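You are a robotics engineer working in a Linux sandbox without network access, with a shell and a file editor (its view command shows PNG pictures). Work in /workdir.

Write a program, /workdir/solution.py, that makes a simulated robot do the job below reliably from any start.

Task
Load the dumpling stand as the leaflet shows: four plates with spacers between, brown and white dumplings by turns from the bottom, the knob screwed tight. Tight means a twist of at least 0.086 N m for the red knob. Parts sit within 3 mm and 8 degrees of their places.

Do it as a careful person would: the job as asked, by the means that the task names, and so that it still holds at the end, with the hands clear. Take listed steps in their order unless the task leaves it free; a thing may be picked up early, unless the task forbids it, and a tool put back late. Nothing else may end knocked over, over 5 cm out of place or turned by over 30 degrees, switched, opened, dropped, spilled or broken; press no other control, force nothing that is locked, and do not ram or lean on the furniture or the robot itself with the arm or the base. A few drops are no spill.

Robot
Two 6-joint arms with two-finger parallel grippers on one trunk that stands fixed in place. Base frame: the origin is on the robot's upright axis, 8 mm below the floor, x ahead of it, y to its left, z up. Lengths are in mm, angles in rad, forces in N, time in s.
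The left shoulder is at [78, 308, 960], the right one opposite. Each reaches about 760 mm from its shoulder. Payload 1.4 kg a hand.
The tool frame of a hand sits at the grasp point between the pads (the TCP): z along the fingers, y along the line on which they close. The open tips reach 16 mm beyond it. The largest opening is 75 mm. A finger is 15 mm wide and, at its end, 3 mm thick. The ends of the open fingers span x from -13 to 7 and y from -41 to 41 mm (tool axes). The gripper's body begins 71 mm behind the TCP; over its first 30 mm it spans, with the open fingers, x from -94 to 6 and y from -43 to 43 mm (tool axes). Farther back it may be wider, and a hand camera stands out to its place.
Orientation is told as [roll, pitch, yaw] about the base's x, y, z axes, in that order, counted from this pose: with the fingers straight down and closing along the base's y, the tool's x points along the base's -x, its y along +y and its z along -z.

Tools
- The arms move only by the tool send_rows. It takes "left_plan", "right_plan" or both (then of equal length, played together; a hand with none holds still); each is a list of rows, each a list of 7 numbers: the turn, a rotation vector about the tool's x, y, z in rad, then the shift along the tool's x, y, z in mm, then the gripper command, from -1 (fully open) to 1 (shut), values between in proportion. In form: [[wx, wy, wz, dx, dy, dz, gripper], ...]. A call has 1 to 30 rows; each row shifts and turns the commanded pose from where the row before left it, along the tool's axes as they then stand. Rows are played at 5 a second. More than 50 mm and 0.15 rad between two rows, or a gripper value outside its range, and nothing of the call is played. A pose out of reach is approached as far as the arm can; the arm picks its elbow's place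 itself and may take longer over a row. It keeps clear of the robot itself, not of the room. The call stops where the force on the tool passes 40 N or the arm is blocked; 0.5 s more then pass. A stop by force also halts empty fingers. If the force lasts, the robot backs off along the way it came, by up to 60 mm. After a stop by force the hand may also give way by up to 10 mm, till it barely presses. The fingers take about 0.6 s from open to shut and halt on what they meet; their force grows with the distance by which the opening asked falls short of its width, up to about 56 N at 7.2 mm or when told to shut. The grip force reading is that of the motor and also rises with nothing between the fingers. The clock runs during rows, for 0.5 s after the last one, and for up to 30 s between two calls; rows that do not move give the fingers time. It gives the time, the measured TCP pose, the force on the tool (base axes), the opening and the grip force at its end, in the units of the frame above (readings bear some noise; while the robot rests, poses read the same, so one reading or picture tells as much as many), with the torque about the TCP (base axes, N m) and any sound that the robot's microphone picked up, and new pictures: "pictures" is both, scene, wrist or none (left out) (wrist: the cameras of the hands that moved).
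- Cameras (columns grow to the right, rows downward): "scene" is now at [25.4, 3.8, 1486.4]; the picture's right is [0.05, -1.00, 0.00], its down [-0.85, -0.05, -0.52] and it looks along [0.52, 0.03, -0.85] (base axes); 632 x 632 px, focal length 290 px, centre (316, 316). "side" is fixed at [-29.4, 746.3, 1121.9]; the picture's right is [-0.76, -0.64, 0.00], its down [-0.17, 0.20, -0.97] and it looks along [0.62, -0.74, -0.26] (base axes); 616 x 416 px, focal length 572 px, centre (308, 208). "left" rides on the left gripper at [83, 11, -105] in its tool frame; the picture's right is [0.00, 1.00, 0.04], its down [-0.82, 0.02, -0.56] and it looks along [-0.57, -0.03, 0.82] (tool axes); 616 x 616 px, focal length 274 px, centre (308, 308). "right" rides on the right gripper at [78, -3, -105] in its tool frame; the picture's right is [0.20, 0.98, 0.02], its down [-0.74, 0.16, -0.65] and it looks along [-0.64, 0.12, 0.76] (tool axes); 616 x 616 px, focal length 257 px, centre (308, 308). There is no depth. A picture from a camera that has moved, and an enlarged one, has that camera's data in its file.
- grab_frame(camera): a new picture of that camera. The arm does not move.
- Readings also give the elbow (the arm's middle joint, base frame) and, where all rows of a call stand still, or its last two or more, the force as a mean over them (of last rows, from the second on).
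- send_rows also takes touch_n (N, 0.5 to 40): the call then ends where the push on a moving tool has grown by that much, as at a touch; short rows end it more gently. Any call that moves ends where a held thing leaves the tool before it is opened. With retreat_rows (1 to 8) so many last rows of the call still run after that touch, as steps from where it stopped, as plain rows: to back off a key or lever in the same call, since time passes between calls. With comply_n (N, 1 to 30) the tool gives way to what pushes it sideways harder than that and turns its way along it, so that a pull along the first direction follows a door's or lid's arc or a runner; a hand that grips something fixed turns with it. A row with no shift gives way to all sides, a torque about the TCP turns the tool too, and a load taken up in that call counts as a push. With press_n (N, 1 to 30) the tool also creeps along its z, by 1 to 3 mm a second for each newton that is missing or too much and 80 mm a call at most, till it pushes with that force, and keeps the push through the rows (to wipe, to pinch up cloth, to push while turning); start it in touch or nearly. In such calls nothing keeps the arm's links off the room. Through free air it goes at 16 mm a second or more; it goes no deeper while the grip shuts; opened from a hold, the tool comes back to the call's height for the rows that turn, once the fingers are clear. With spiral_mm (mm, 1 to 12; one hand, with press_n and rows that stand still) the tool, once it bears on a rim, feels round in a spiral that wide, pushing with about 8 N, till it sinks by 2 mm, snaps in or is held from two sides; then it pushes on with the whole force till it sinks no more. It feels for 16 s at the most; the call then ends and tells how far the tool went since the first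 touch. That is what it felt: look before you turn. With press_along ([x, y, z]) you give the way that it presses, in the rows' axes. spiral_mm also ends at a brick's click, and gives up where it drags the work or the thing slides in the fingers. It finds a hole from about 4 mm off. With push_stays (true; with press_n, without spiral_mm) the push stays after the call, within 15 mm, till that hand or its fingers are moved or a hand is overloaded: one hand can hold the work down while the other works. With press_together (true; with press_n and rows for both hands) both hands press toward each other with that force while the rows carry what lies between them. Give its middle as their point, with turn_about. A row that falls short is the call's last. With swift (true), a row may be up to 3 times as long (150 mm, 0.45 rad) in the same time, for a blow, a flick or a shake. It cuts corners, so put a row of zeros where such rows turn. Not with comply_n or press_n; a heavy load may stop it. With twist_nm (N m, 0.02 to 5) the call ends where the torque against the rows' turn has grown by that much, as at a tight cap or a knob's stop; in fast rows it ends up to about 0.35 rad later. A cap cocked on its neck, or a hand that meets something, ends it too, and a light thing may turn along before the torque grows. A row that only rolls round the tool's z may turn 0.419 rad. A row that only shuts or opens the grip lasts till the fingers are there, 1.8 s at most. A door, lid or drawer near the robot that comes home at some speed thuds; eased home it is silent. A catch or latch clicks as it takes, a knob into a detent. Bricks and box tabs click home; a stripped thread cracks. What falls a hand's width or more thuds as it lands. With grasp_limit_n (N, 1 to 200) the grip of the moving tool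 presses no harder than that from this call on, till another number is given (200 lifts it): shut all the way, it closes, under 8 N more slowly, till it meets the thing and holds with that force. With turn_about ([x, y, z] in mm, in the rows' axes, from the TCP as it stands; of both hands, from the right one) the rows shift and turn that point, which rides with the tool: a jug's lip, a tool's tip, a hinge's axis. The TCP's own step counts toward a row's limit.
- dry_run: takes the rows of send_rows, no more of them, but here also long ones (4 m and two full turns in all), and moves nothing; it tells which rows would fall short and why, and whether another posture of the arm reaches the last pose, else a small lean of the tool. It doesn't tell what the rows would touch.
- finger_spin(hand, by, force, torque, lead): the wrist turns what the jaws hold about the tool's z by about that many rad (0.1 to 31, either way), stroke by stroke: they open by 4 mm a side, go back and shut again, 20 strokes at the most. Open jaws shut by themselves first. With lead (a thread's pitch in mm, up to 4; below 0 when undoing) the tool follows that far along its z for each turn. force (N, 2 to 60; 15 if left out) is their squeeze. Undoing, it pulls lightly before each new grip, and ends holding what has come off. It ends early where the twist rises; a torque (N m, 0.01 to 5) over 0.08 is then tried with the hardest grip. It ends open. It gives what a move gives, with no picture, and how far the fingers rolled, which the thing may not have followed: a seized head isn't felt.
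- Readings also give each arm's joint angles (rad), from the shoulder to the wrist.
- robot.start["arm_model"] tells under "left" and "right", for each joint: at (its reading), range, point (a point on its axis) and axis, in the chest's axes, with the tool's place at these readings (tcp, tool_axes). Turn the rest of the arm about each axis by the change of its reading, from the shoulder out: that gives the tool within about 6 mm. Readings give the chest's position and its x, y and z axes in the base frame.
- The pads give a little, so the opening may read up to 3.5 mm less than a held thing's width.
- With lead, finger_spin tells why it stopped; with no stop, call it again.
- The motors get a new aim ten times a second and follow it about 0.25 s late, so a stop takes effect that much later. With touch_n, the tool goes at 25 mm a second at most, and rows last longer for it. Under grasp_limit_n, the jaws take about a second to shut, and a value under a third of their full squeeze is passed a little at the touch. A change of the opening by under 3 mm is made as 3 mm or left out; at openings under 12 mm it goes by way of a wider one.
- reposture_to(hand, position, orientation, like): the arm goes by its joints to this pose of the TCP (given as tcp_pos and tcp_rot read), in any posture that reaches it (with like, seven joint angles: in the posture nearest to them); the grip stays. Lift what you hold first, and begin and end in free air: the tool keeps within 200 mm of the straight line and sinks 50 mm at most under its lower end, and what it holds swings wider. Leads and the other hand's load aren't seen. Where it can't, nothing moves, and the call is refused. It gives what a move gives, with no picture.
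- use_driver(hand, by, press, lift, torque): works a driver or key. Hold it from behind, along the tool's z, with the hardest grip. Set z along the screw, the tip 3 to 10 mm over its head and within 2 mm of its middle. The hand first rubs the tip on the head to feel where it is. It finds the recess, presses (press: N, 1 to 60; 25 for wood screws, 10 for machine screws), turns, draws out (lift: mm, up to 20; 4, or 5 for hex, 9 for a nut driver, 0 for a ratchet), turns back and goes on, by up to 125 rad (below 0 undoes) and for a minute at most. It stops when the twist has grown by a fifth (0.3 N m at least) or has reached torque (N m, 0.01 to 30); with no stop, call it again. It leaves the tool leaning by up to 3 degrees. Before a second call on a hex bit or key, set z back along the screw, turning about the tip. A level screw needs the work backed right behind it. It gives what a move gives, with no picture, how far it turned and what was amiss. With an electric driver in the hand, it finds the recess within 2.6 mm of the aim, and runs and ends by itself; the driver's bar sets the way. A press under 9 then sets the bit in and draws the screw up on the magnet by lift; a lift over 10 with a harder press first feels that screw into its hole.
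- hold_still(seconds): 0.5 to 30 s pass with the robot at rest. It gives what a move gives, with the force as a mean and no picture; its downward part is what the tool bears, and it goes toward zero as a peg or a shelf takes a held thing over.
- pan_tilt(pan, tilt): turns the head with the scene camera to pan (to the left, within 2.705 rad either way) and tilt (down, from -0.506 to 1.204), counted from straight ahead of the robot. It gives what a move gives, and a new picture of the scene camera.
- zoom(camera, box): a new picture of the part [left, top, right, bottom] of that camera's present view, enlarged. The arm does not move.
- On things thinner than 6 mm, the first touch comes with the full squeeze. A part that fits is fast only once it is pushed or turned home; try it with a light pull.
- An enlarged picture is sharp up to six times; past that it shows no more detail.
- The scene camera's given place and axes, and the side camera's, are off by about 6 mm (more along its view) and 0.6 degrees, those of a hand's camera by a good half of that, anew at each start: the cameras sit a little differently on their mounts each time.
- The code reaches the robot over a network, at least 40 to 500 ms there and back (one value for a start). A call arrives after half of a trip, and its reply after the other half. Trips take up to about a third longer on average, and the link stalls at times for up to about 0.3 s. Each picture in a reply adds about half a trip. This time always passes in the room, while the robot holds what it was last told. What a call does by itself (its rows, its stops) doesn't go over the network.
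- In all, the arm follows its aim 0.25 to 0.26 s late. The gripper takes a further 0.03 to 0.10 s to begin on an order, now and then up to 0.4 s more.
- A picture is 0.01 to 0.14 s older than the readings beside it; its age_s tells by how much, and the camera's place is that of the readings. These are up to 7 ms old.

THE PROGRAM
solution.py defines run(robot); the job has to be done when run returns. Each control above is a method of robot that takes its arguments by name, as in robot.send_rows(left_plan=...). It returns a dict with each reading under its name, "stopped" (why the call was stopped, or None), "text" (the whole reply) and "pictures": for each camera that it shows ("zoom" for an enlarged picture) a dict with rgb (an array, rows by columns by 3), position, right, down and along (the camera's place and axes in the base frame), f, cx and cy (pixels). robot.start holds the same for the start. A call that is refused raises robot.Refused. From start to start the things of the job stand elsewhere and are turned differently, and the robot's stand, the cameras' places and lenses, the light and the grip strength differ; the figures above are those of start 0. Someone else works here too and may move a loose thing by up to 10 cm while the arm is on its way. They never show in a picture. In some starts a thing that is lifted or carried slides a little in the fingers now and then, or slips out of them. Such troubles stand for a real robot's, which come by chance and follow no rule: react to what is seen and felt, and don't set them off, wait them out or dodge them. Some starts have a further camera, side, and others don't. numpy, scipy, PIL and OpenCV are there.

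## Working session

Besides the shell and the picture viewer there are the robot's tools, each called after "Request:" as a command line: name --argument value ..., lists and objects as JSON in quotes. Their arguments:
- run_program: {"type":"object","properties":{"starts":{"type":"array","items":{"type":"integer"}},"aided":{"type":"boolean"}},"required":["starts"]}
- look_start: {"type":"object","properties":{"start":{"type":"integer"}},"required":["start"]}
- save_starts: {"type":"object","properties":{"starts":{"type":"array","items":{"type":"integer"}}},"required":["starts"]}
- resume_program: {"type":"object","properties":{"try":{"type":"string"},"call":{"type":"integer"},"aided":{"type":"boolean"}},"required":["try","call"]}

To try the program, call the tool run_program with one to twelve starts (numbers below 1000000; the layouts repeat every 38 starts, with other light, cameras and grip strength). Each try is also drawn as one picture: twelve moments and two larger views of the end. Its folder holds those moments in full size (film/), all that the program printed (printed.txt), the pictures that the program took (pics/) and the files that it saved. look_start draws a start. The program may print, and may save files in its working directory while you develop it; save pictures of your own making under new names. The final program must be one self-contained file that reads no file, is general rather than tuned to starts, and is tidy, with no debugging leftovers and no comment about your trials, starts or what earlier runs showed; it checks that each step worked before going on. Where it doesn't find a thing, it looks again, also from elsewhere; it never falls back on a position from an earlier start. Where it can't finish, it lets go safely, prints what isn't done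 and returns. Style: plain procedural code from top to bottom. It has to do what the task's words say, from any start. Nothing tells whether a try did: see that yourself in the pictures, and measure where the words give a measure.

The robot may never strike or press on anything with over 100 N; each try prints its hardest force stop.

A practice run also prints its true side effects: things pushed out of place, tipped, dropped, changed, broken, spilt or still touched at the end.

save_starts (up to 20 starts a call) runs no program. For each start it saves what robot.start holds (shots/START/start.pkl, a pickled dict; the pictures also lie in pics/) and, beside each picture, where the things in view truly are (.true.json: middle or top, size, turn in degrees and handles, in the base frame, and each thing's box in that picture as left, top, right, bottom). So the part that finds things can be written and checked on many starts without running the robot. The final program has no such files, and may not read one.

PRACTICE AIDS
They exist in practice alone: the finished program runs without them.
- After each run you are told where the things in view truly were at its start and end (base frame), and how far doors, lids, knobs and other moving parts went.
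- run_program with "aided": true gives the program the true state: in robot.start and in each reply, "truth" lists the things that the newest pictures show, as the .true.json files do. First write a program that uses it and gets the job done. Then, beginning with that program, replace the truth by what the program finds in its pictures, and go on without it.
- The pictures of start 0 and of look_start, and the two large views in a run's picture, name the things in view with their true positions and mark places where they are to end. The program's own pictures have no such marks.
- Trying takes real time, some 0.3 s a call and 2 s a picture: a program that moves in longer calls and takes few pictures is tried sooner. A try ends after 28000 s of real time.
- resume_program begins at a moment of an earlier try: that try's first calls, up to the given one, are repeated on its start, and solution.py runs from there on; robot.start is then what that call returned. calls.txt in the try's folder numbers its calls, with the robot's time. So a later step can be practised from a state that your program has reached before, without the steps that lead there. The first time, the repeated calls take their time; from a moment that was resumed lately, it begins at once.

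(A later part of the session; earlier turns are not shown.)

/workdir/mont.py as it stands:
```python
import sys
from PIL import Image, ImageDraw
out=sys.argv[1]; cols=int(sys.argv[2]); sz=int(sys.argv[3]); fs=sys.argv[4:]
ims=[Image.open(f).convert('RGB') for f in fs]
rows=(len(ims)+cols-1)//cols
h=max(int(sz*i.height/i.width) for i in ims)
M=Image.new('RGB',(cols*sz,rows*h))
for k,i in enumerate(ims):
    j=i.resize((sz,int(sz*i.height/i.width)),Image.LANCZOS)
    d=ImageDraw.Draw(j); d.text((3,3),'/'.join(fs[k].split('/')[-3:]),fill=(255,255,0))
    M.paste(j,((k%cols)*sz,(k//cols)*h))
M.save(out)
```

View /workdir/pics/m.png

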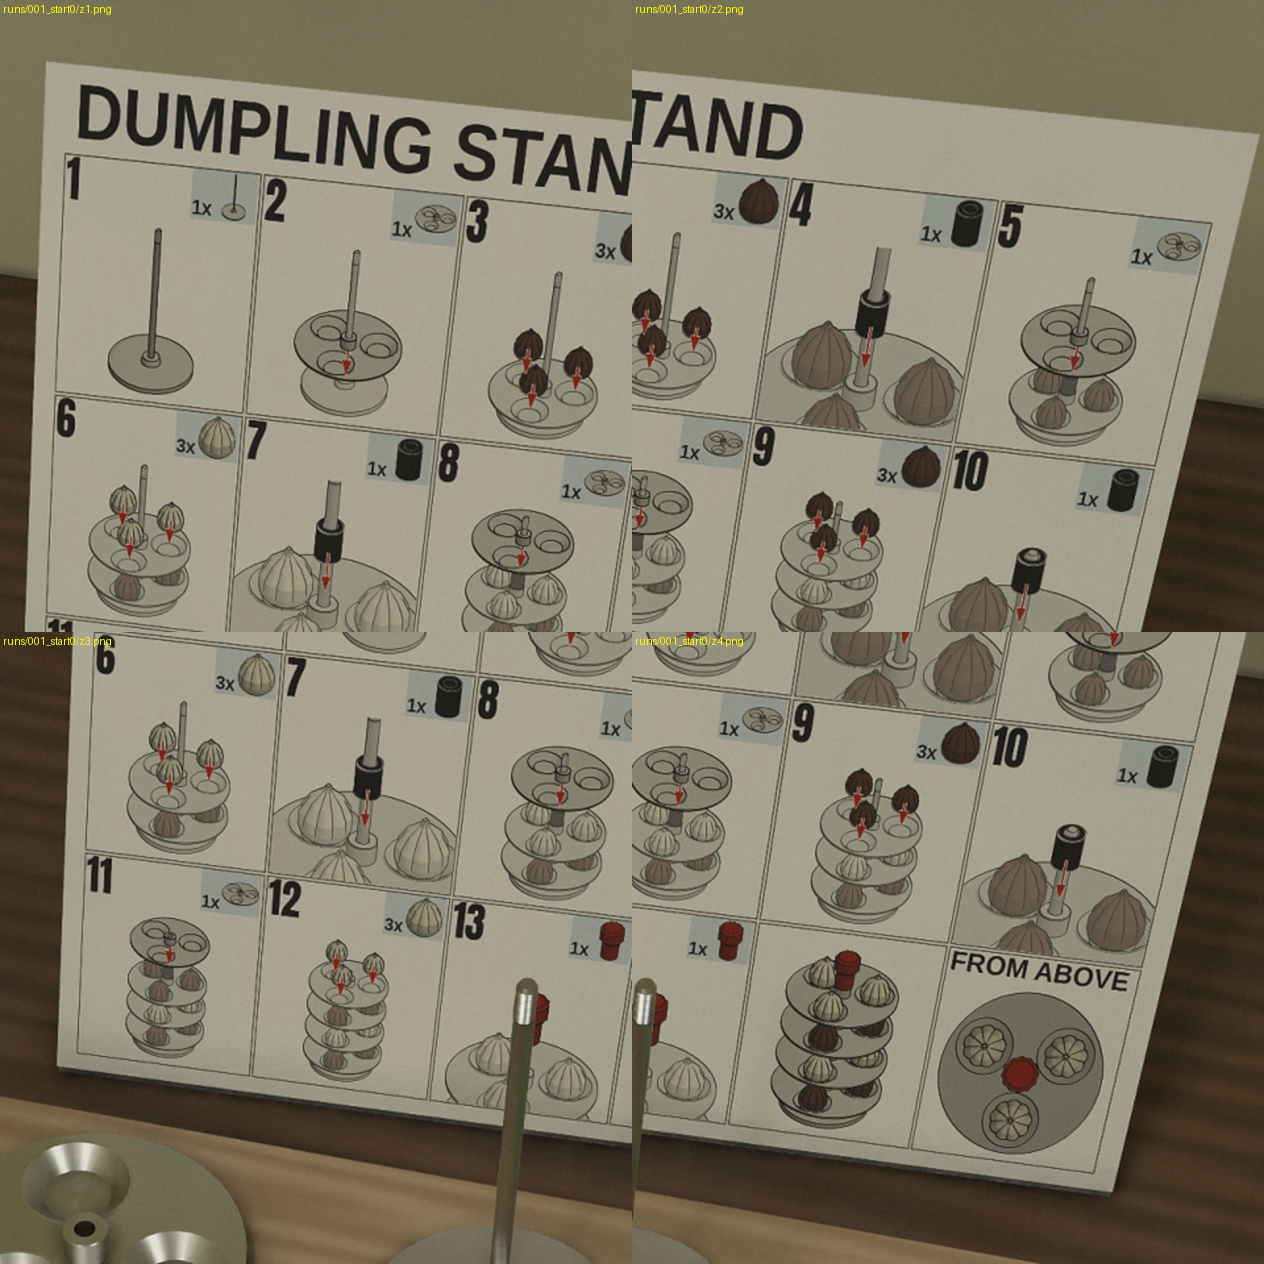

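View /workdir/pics/m2.png

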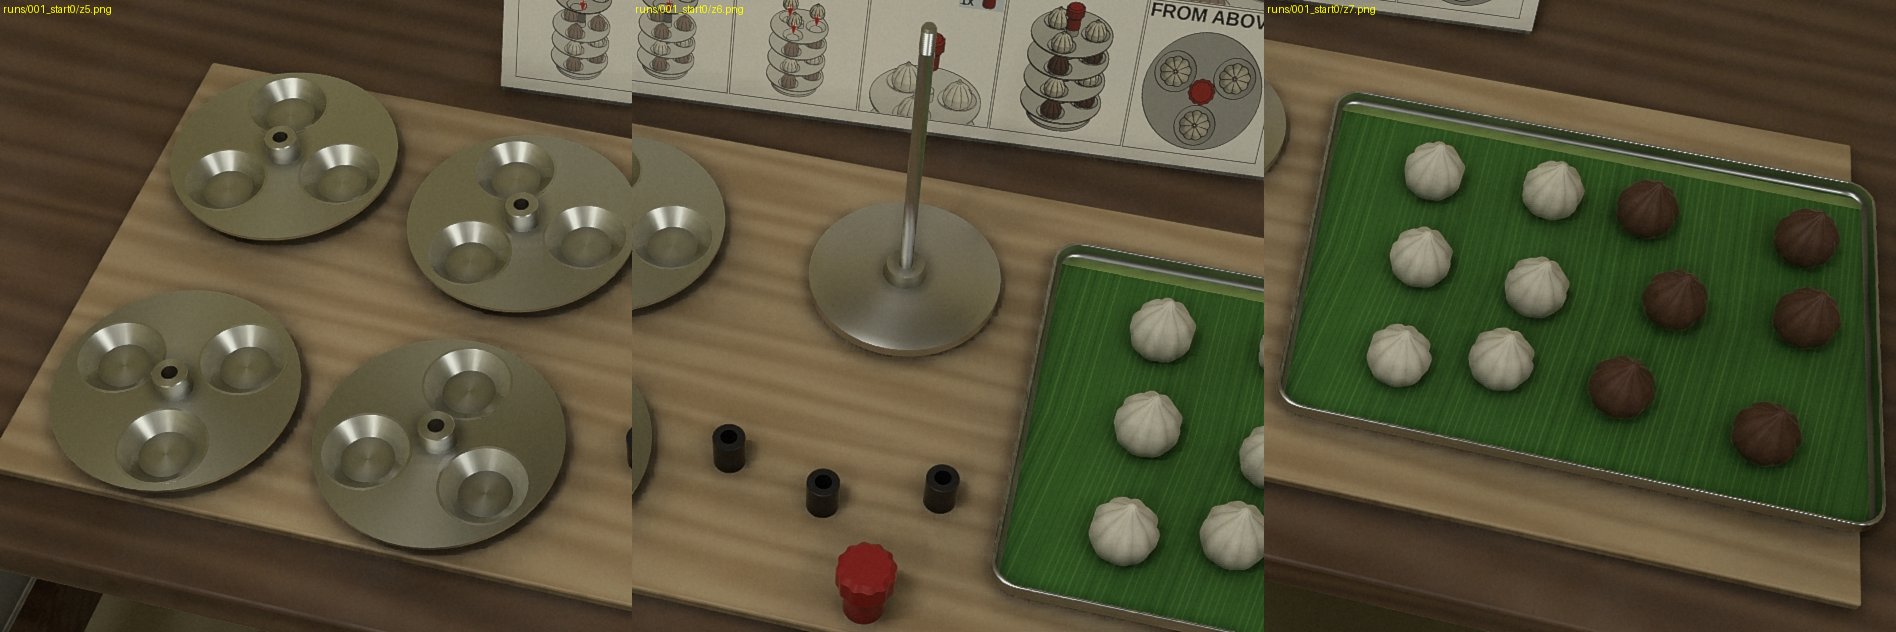

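```bash
cd /workdir; cat > t1.py <<'EOF'
import pickle,json,glob,numpy as np
from PIL import Image
ims=[]
for s in range(20):
    d=pickle.load(open(f'shots/{s}/start.pkl','rb'))
    th={}
    for f in glob.glob(f'shots/{s}/pics/*.true.json'):
        for t in json.load(open(f))['things']:
            th[(t['name'],tuple(t.get('centre',t.get('top',[]))))]=t
    print(s,list(d['pictures']),d['head pan, tilt'],d['left_tcp_pos'],d['right_tcp_pos'],[ (k,round(p['f']),p['rgb'].shape[0]) for k,p in d['pictures'].items()],d['pictures']['scene']['position'])
    seen=set()
    for k,t in th.items():
        if t['name'] not in seen and 'white' not in t['name']:
            seen.add(t['name']); print('    ',{a:b for a,b in t.items() if a not in('box','tilt')})
EOF
python3 t1.py | cut -c1-230| head -70; python3 mont.py pics/m.png 4 480 shots/{1..12}/pics/000_scene.png
```

```text
0 ['scene', 'right', 'left', 'side'] [0.054, 1.019] [287.0, 426.0, 981.2] [234.6, -493.8, 1014.0] [('scene', 290, 632), ('right', 257, 616), ('left', 274, 616), ('side', 572, 416)] [  25.4    3.8 1486.4]
     {'name': 'stand foot', 'centre': [646.0, -34.0, 850.0], 'size': [109.0, 106.0, 189.0], 'yaw': 178.0, 'foot_top_z': [755.0, 944.0]}
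     {'name': 'steamer plate', 'centre': [676.0, 138.0, 767.0], 'size': [132.0, 134.0, 23.0], 'yaw': -137.0, 'foot_top_z': [755.0, 778.0]}
     {'name': 'brown dumpling', 'centre': [570.0, -389.0, 777.0], 'size': [35.0, 33.0, 36.0], 'yaw': -153.0, 'foot_top_z': [759.0, 795.0]}
     {'name': 'black spacer', 'centre': [520.0, 57.0, 766.0], 'size': [17.0, 17.0, 21.0], 'yaw': 19.0, 'foot_top_z': [755.0, 776.0]}
1 ['scene', 'right', 'left', 'side'] [0.216, 0.92] [296.9, 152.1, 975.8] [271.6, -450.4, 1013.0] [('scene', 303, 632), ('right', 302, 616), ('left', 264, 616), ('side', 572, 416)] [  30.1   16.7 1493.9]
     {'name': 'stand foot', 'centre': [526.0, 123.0, 845.0], 'size': [112.0, 109.0, 194.0], 'yaw': -94.0, 'foot_top_z': [748.0, 942.0]}
     {'name': 'steamer plate', 'centre': [543.0, 274.0, 760.0], 'size': [136.0, 138.0, 24.0], 'yaw': 68.0, 'foot_top_z': [748.0, 772.0]}
     {'name': 'brown dumpling', 'centre': [559.0, -248.0, 770.0], 'size': [36.0, 34.0, 37.0], 'yaw': 108.0, 'foot_top_z': [752.0, 789.0]}
     {'name': 'black spacer', 'centre': [411.0, 139.0, 759.0], 'size': [18.0, 18.0, 22.0], 'yaw': -2.0, 'foot_top_z': [748.0, 770.0]}
2 ['scene', 'right', 'left', 'side'] [-0.127, 1.051] [271.0, 16.1, 969.1] [325.9, -364.8, 968.2] [('scene', 299, 632), ('right', 254, 616), ('left', 281, 616), ('side', 526, 416)] [  22.8   -8.9 1484.3]
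     {'name': 'stand foot', 'centre': [441.0, -99.0, 836.0], 'size': [109.0, 106.0, 190.0], 'yaw': -100.0, 'foot_top_z': [741.0, 931.0]}
     {'name': 'steamer plate', 'centre': [520.0, 76.0, 753.0], 'size': [132.0, 134.0, 23.0], 'yaw': -120.0, 'foot_top_z': [741.0, 765.0]}
     {'name': 'brown dumpling', 'centre': [478.0, -453.0, 763.0], 'size': [35.0, 33.0, 36.0], 'yaw': -51.0, 'foot_top_z': [745.0, 781.0]}
     {'name': 'black spacer', 'centre': [356.0, -38.0, 752.0], 'size': [18.0, 18.0, 21.0], 'yaw': 4.0, 'foot_top_z': [741.0, 763.0]}
3 ['scene', 'right', 'left', 'side'] [0.188, 0.979] [280.7, 179.9, 1004.6] [275.4, -451.1, 972.7] [('scene', 310, 632), ('right', 277, 616), ('left', 288, 616), ('side', 499, 416)] [  27.    13.9 1489.5]
     {'name': 'stand foot', 'centre': [574.0, 96.0, 842.0], 'size': [109.0, 106.0, 189.0], 'yaw': -89.0, 'foot_top_z': [747.0, 936.0]}
     {'name': 'steamer plate', 'centre': [621.0, 251.0, 759.0], 'size': [132.0, 134.0, 23.0], 'yaw': -27.0, 'foot_top_z': [747.0, 771.0]}
     {'name': 'brown dumpling', 'centre': [452.0, -69.0, 769.0], 'size': [35.0, 33.0, 36.0], 'yaw': -175.0, 'foot_top_z': [751.0, 787.0]}
     {'name': 'black spacer', 'centre': [457.0, 132.0, 758.0], 'size': [17.0, 17.0, 21.0], 'yaw': -126.0, 'foot_top_z': [747.0, 769.0]}
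4 ['scene', 'right', 'left', 'side'] [-0.122, 1.079] [296.6, 406.7, 972.5] [213.1, -504.3, 1023.5] [('scene', 278, 632), ('right', 252, 616), ('left', 254, 616), ('side', 572, 416)] [  20.8   -8.2 1482.2]
     {'name': 'stand foot', 'centre': [517.0, -38.0, 841.0], 'size': [106.0, 104.0, 185.0], 'yaw': -88.0, 'foot_top_z': [749.0, 933.0]}
     {'name': 'steamer plate', 'centre': [588.0, 99.0, 760.0], 'size': [129.0, 131.0, 23.0], 'yaw': -69.0, 'foot_top_z': [749.0, 771.0]}
     {'name': 'brown dumpling', 'centre': [487.0, -393.0, 770.0], 'size': [34.0, 33.0, 35.0], 'yaw': -87.0, 'foot_top_z': [752.0, 788.0]}
     {'name': 'black spacer', 'centre': [412.0, 27.0, 759.0], 'size': [17.0, 17.0, 21.0], 'yaw': 0.0, 'foot_top_z': [749.0, 769.0]}
5 ['scene', 'right', 'left', 'side'] [0.264, 0.965] [295.5, 153.4, 981.5] [276.0, -445.8, 980.4] [('scene', 286, 632), ('right', 290, 616), ('left', 259, 616), ('side', 572, 416)] [  26.5   19.5 1490.5]
     {'name': 'stand foot', 'centre': [534.0, 130.0, 845.0], 'size': [105.0, 102.0, 182.0], 'yaw': -160.0, 'foot_top_z': [754.0, 936.0]}
     {'name': 'steamer plate', 'centre': [563.0, 328.0, 765.0], 'size': [127.0, 129.0, 22.0], 'yaw': -11.0, 'foot_top_z': [754.0, 776.0]}
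     {'name': 'brown dumpling', 'centre': [598.0, -237.0, 775.0], 'size': [34.0, 32.0, 35.0], 'yaw': 37.0, 'foot_top_z': [758.0, 792.0]}
     {'name': 'black spacer', 'centre': [416.0, 182.0, 764.0], 'size': [17.0, 17.0, 21.0], 'yaw': 36.0, 'foot_top_z': [754.0, 774.0]}
6 ['scene', 'right', 'left', 'side'] [-0.188, 1.075] [271.1, -22.7, 979.0] [293.6, -356.8, 975.4] [('scene', 299, 632), ('right', 307, 616), ('left', 261, 616), ('side', 572, 416)] [  20.4  -12.7 1482.6]
     {'name': 'stand foot', 'centre': [427.0, -101.0, 841.0], 'size': [105.0, 103.0, 183.0], 'yaw': -111.0, 'foot_top_z': [750.0, 933.0]}
     {'name': 'steamer plate', 'centre': [484.0, 66.0, 761.0], 'size': [128.0, 130.0, 23.0], 'yaw': 81.0, 'foot_top_z': [750.0, 772.0]}
     {'name': 'brown dumpling', 'centre': [454.0, -468.0, 771.0], 'size': [34.0, 32.0, 35.0], 'yaw': -15.0, 'foot_top_z': [754.0, 789.0]}
     {'name': 'black spacer', 'centre': [334.0, -45.0, 760.0], 'size': [17.0, 17.0, 21.0], 'yaw': 152.0, 'foot_top_z': [750.0, 771.0]}
7 ['scene', 'right', 'left', 'side'] [0.028, 0.829] [279.9, 438.2, 974.4] [338.8, -201.6, 975.4] [('scene', 241, 632), ('right', 272, 616), ('left', 278, 616), ('side', 572, 416)] [  37.2    2.3 1501.3]
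     {'name': 'stand foot', 'centre': [591.0, -19.0, 840.0], 'size': [107.0, 104.0, 186.0], 'yaw': -97.0, 'foot_top_z': [747.0, 932.0]}
     {'name': 'steamer plate', 'centre': [603.0, 211.0, 758.0], 'size': [130.0, 132.0, 23.0], 'yaw': -111.0, 'foot_top_z': [747.0, 770.0]}
     {'name': 'brown dumpling', 'centre': [422.0, -307.0, 768.0], 'size': [34.0, 33.0, 35.0], 'yaw': 144.0, 'foot_top_z': [750.0, 786.0]}
     {'name': 'black spacer', 'centre': [434.0, 86.0, 757.0], 'size': [17.0, 17.0, 21.0], 'yaw': 39.0, 'foot_top_z': [747.0, 768.0]}
8 ['scene', 'right', 'left', 'side'] [0.265, 0.986] [253.6, 470.5, 1022.7] [270.1, -451.2, 992.5] [('scene', 320, 632), ('right', 301, 616), ('left', 285, 616), ('side', 572, 416)] [  25.2   19.4 1489. ]
     {'name': 'stand foot', 'centre': [533.0, 107.0, 837.0], 'size': [110.0, 108.0, 192.0], 'yaw': -74.0, 'foot_top_z': [741.0, 933.0]}
     {'name': 'steamer plate', 'centre': [581.0, 285.0, 753.0], 'size': [134.0, 136.0, 24.0], 'yaw': 60.0, 'foot_top_z': [741.0, 765.0]}
     {'name': 'brown dumpling', 'centre': [621.0, -251.0, 764.0], 'size': [35.0, 34.0, 36.0], 'yaw': 122.0, 'foot_top_z': [746.0, 782.0]}
     {'name': 'black spacer', 'centre': [456.0, 146.0, 752.0], 'size': [18.0, 18.0, 22.0], 'yaw': 19.0, 'foot_top_z': [741.0, 763.0]}
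9 ['scene', 'right', 'left', 'side'] [-0.037, 0.93] [262.6, 71.0, 1008.0] [304.6, -249.6, 1026.4] [('scene', 258, 632), ('right', 252, 616), ('left', 285, 616), ('side', 572, 416)] [  31.3   -2.8 1493. ]
     {'name': 'stand foot', 'centre': [538.0, -32.0, 841.0], 'size': [109.0, 106.0, 189.0], 'yaw': -112.0, 'foot_top_z': [746.0, 935.0]}
     {'name': 'steamer plate', 'centre': [598.0, 114.0, 758.0], 'size': [132.0, 134.0, 23.0], 'yaw': 76.0, 'foot_top_z': [746.0, 769.0]}
     {'name': 'brown dumpling', 'centre': [415.0, -216.0, 768.0], 'size': [35.0, 33.0, 36.0], 'yaw': 82.0, 'foot_top_z': [750.0, 786.0]}
     {'name': 'black spacer', 'centre': [438.0, 16.0, 757.0], 'size': [17.0, 17.0, 21.0], 'yaw': -146.0, 'foot_top_z': [746.0, 767.0]}
10 ['scene', 'right', 'left', 'side'] [0.202, 1.07] [350.0, 181.5, 965.0] [279.3, -442.0, 963.2] [('scene', 251, 632), ('right', 246, 616), ('left', 280, 616), ('side', 572, 416)] [  20.5   13.6 1482.8]
     {'name': 'stand foot', 'centre': [463.0, 113.0, 828.0], 'size': [104.0, 101.0, 180.0], 'yaw': -82.0, 'foot_top_z': [738.0, 918.0]}
     {'name': 'steamer plate', 'centre': [508.0, 281.0, 749.0], 'size': [126.0, 128.0, 22.0], 'yaw': -116.0, 'foot_top_z': [738.0, 760.0]}
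     {'name': 'brown dumpling', 'centre': [502.0, -232.0, 759.0], 'size': [33.0, 32.0, 34.0], 'yaw': -37.0, 'foot_top_z': [742.0, 776.0]}
     {'name': 'black spacer', 'centre': [365.0, 178.0, 748.0], 'size': [17.0, 17.0, 20.0], 'yaw': 167.0, 'foot_top_z': [738.0, 759.0]}
11 ['scene', 'right', 'left', 'side'] [-0.072, 1.07] [304.9, 383.1, 969.3] [342.1, -277.8, 970.9] [('scene', 297, 632), ('right', 270, 616), ('left', 278, 616), ('side', 561, 416)] [  21.8   -4.9 1482.9]
     {'name': 'stand foot', 'centre': [539.0, -97.0, 836.0], 'size': [107.0, 104.0, 186.0], 'yaw': -98.0, 'foot_top_z': [743.0, 929.0]}
     {'name': 'steamer plate', 'centre': [543.0, 88.0, 754.0], 'size': [130.0, 132.0, 23.0], 'yaw': 48.0, 'foot_top_z': [743.0, 766.0]}
     {'name': 'brown dumpling', 'centre': [479.0, -413.0, 765.0], 'size': [34.0, 33.0, 35.0], 'yaw': -31.0, 'foot_top_z': [747.0, 782.0]}
     {'name': 'black spacer', 'centre': [380.0, -20.0, 753.0], 'size': [17.0, 17.0, 21.0], 'yaw': 141.0, 'foot_top_z': [743.0, 764.0]}
12 ['scene', 'right', 'left', 'side'] [0.185, 1.054] [266.4, 456.5, 1016.8] [259.7, -468.2, 972.1] [('scene', 323, 632), ('right', 244, 616), ('left', 288, 616), ('side', 572, 416)] [  21.9   12.7 1484. ]
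     {'name': 'stand foot', 'centre': [546.0, 43.0, 835.0], 'size': [105.0, 103.0, 183.0], 'yaw': 175.0, 'foot_top_z': [743.0, 926.0]}
     {'name': 'steamer plate', 'centre': [571.0, 224.0, 754.0], 'size': [128.0, 130.0, 23.0], 'yaw': 161.0, 'foot_top_z': [743.0, 766.0]}
     {'name': 'brown dumpling', 'centre': [395.0, -255.0, 765.0], 'size': [34.0, 32.0, 35.0], 'yaw': -55.0, 'foot_top_z': [747.0, 782.0]}
     {'name': 'black spacer', 'centre': [416.0, 124.0, 754.0], 'size': [17.0, 17.0, 21.0], 'yaw': 135.0, 'foot_top_z': [743.0, 764.0]}
13 ['scene', 'right', 'left', 'side'] [-0.023, 0.991] [302.7, 389.6, 975.3] [330.2, -304.8, 976.9] [('scene', 237, 632), ('right', 298, 616), ('left', 272, 616), ('side', 572, 416)] [  27.4   -1.6 1488.4]
     {'name': 'stand foot', 'centre': [565.0, -111.0, 843.0], 'size': [109.0, 106.0, 190.0], 'yaw': -9.0, 'foot_top_z': [749.0, 938.0]}
     {'name': 'steamer plate', 'centre': [630.0, 83.0, 760.0], 'size': [133.0, 135.0, 23.0], 'yaw': 122.0, 'foot_top_z': [749.0, 772.0]}
     {'name': 'brown dumpling', 'centre': [554.0, -428.0, 771.0], 'size': [35.0, 33.0, 36.0], 'yaw': -126.0, 'foot_top_z': [752.0, 789.0]}
     {'name': 'black spacer', 'centre': [475.0, -42.0, 759.0], 'size': [18.0, 18.0, 21.0], 'yaw': -178.0, 'foot_top_z': [749.0, 770.0]}
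```

View /workdir/pics/m.png

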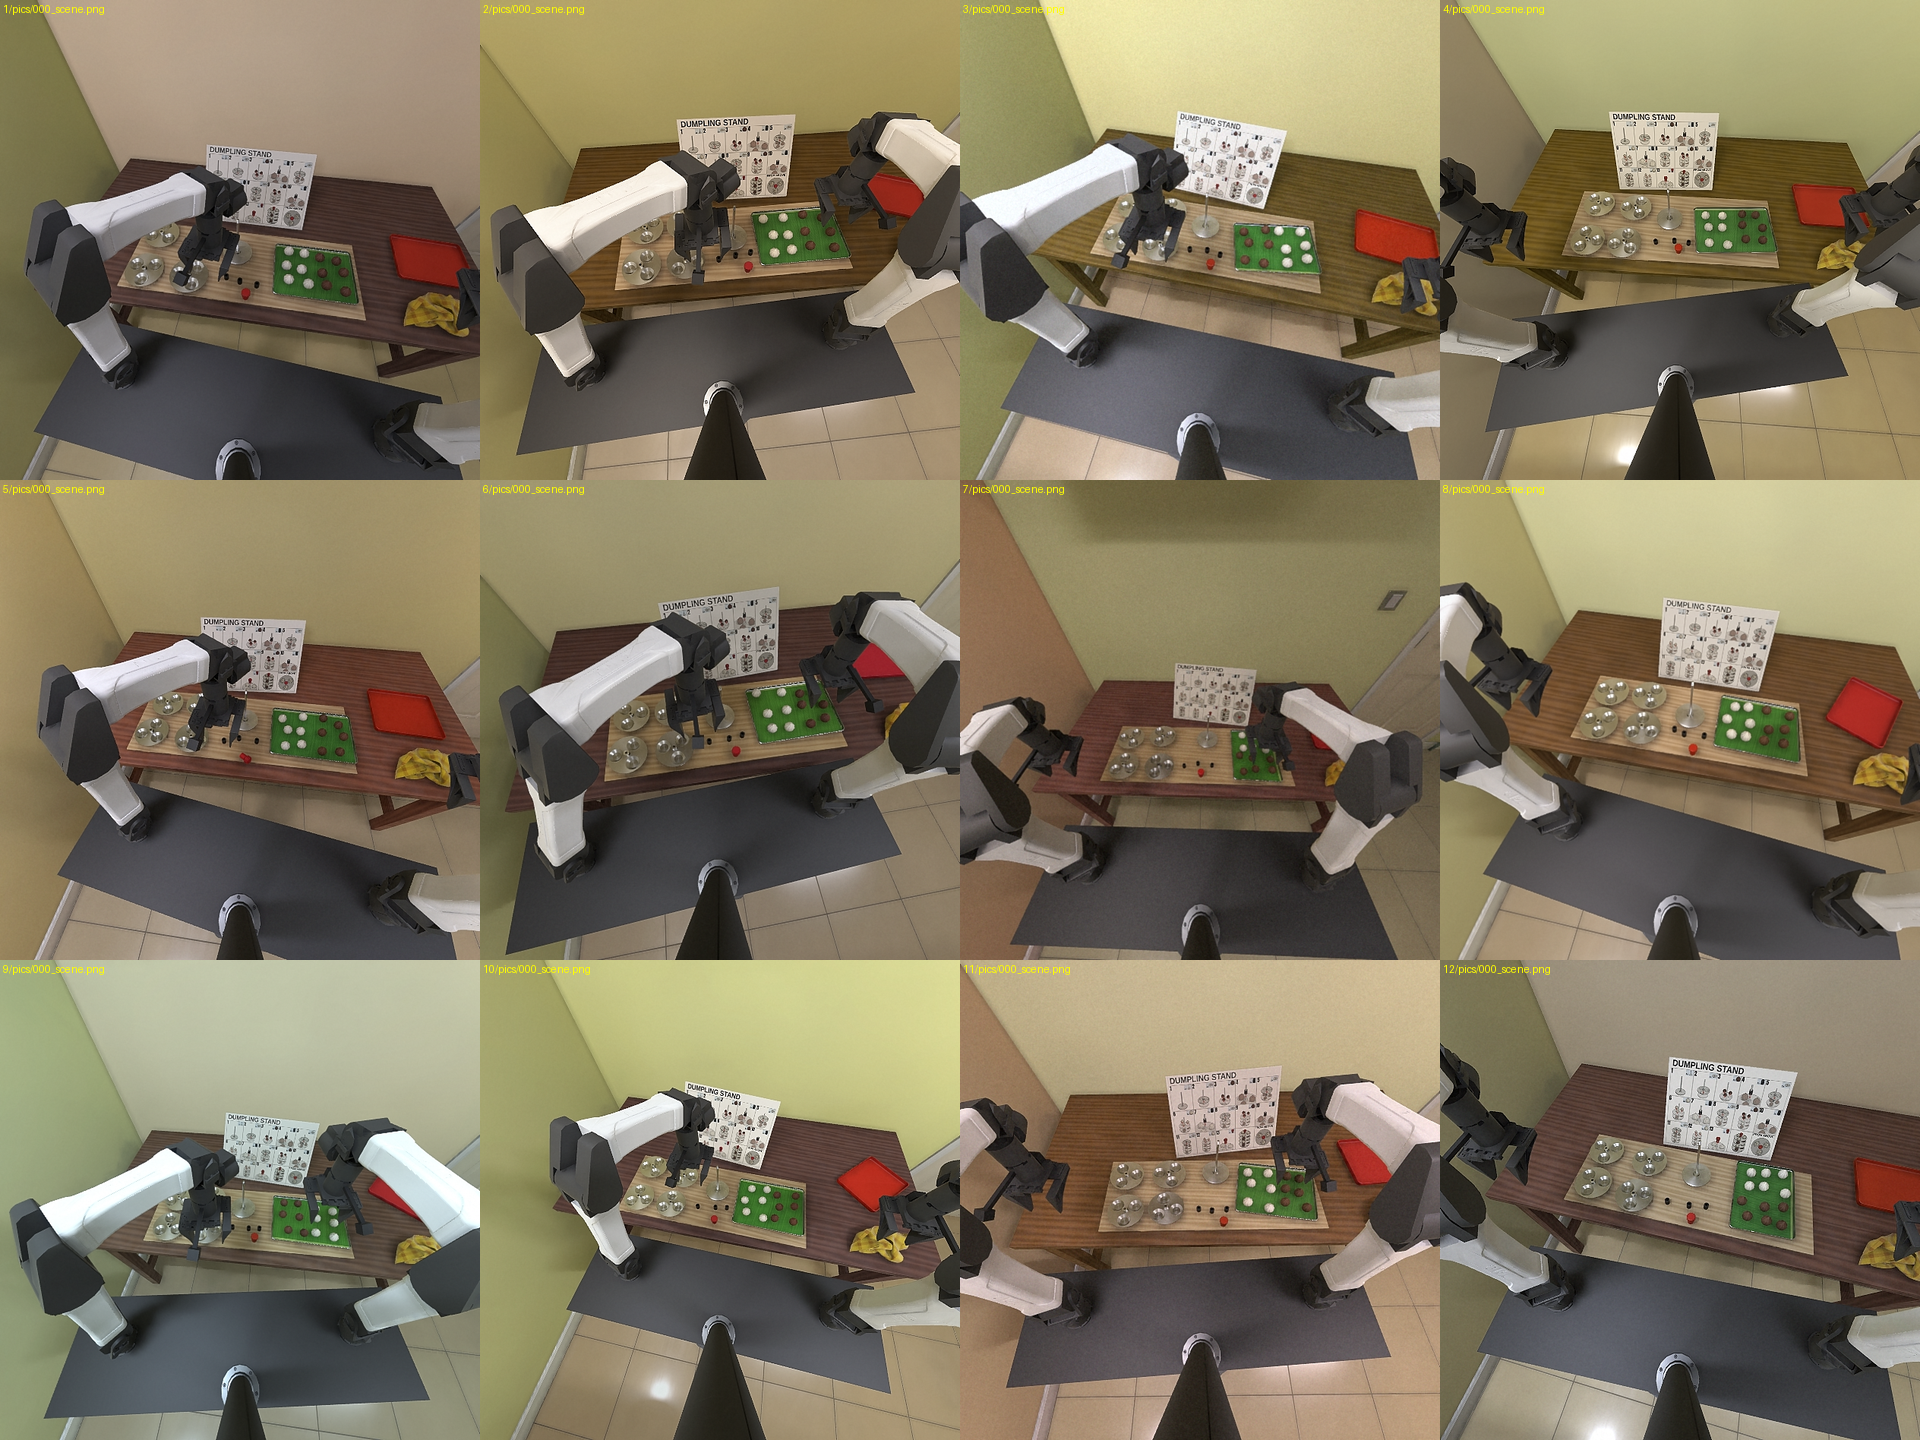

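View /workdir/runs/001_start0/film.png

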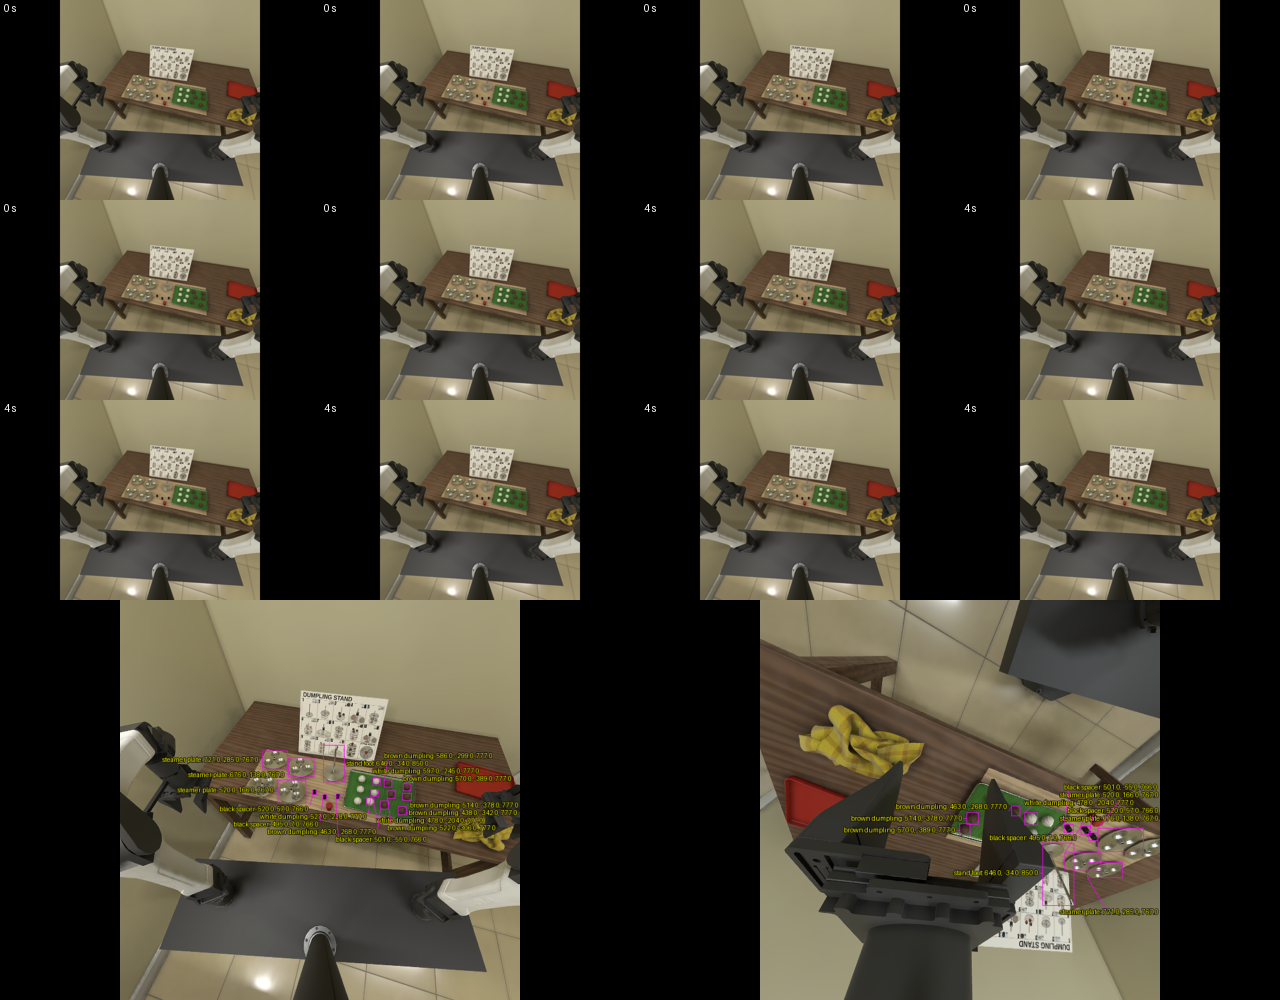

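```bash
cd /workdir; cat > t1.py <<'EOF'
import pickle,json,glob,numpy as np
from PIL import Image
from scipy.spatial.transform import Rotation as Rot
np.set_printoptions(precision=2,suppress=True,linewidth=200)
R0=np.diag([-1.,1,-1])
crops=[]
for s in range(20):
    d=pickle.load(open(f'shots/{s}/start.pkl','rb'))
    th={}
    for f in glob.glob(f'shots/{s}/pics/*.true.json'):
        for t in json.load(open(f))['things']:
            th[(t['name'],tuple(t.get('centre',t.get('top',[]))))]=t
    o=''
    for h in('left','right'):
        R=Rot.from_euler('xyz',d[h+'_tcp_rot']).as_matrix()@R0
        p=d['pictures'][h]
        o+=f" {h} {(R.T@(p['position']-d[h+'_tcp_pos'])).round(0)} {R.T@p['along']}"
    print(s,o,'side' in d['pictures'],len(th))
    for k,t in th.items():
        if t.get('tilt') or t['name'] not in('stand foot','steamer plate','brown dumpling','white dumpling','black spacer'): print('    ',{a:b for a,b in t.items() if a!='box'})
    sp=np.mean([t['centre'] for t in th.values() if 'spacer' in t['name']],0)
    p=d['pictures']['scene']; v=sp-p['position']; u=p['cx']+p['f']*(v@p['right'])/(v@p['along']); w=p['cy']+p['f']*(v@p['down'])/(v@p['along'])
    crops.append(Image.fromarray(p['rgb']).crop((u-40,w-30,u+40,w+40)).resize((320,280),Image.BICUBIC))
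M=Image.new('RGB',(1600,1120))
for k,c in enumerate(crops): M.paste(c,(k%5*320,k//5*280))
M.save('pics/m.png')
EOF
python3 t1.py; python3 mont.py pics/m2.png 3 616 shots/{0,1,4,7,8,11,12,13,14}/pics/000_side.png
```

```text
0  left [  82.   10. -105.] [-0.56 -0.03  0.83] right [  79.   -3. -104.] [-0.64  0.12  0.76] True 16
1  left [  81.    5. -110.] [-0.65 -0.12  0.75] right [  78.   -7. -104.] [-0.59  0.05  0.81] True 16
2  left [  82.   11. -107.] [-0.61 -0.    0.79] right [  85.   -4. -110.] [-0.57  0.11  0.81] True 16
3  left [  86.    7. -111.] [-0.65 -0.    0.76] right [  81.   -3. -107.] [-0.62  0.06  0.78] True 16
4  left [  87.    8. -108.] [-0.67 -0.08  0.74] right [  81.  -10. -108.] [-0.57  0.1   0.81] True 16
5  left [  78.    2. -107.] [-0.57 -0.02  0.82] right [  85.  -13. -107.] [-0.6  0.   0.8] True 16
6  left [  81.   -0. -106.] [-0.6  -0.05  0.8 ] right [  79.   -3. -105.] [-0.61  0.    0.79] True 16
7  left [  84.    1. -105.] [-0.63 -0.1   0.77] right [  84.   -9. -104.] [-0.6  -0.01  0.8 ] True 16
8  left [  86.    5. -111.] [-0.6  -0.1   0.79] right [  86.   -8. -109.] [-0.54  0.08  0.84] True 16
9  left [  82.   10. -110.] [-0.61 -0.07  0.79] right [  85.   -6. -103.] [-0.64  0.02  0.77] True 16
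10  left [  82.    6. -109.] [-0.61 -0.03  0.79] right [  86.   -7. -109.] [-0.57  0.04  0.82] True 16
11  left [  85.    1. -110.] [-0.64 -0.08  0.76] right [  78.   -9. -106.] [-0.62  0.09  0.78] True 16
12  left [  79.    5. -105.] [-0.55  0.    0.83] right [  85.  -12. -107.] [-0.58 -0.01  0.81] True 16
13  left [  82.    1. -106.] [-0.56  0.01  0.83] right [  79.  -10. -104.] [-0.59 -0.01  0.81] True 16
14  left [  86.    3. -107.] [-0.58 -0.05  0.82] right [  80.  -14. -105.] [-0.63  0.03  0.78] True 16
15  left [  84.   11. -108.] [-0.59 -0.03  0.81] right [  88.  -15. -108.] [-0.63  0.    0.78] True 16
16  left [  82.   11. -107.] [-0.66 -0.05  0.75] right [  79.  -11. -105.] [-0.63  0.    0.78] True 16
17  left [  81.    6. -106.] [-0.63 -0.09  0.77] right [  88.  -10. -107.] [-0.65  0.07  0.76] True 16
18  left [  88.    6. -108.] [-0.55 -0.12  0.82] right [  81.   -6. -108.] [-0.59  0.06  0.81] True 16
19  left [  82.    6. -106.] [-0.56 -0.06  0.83] right [  78.  -11. -106.] [-0.59  0.09  0.8 ] True 16
```

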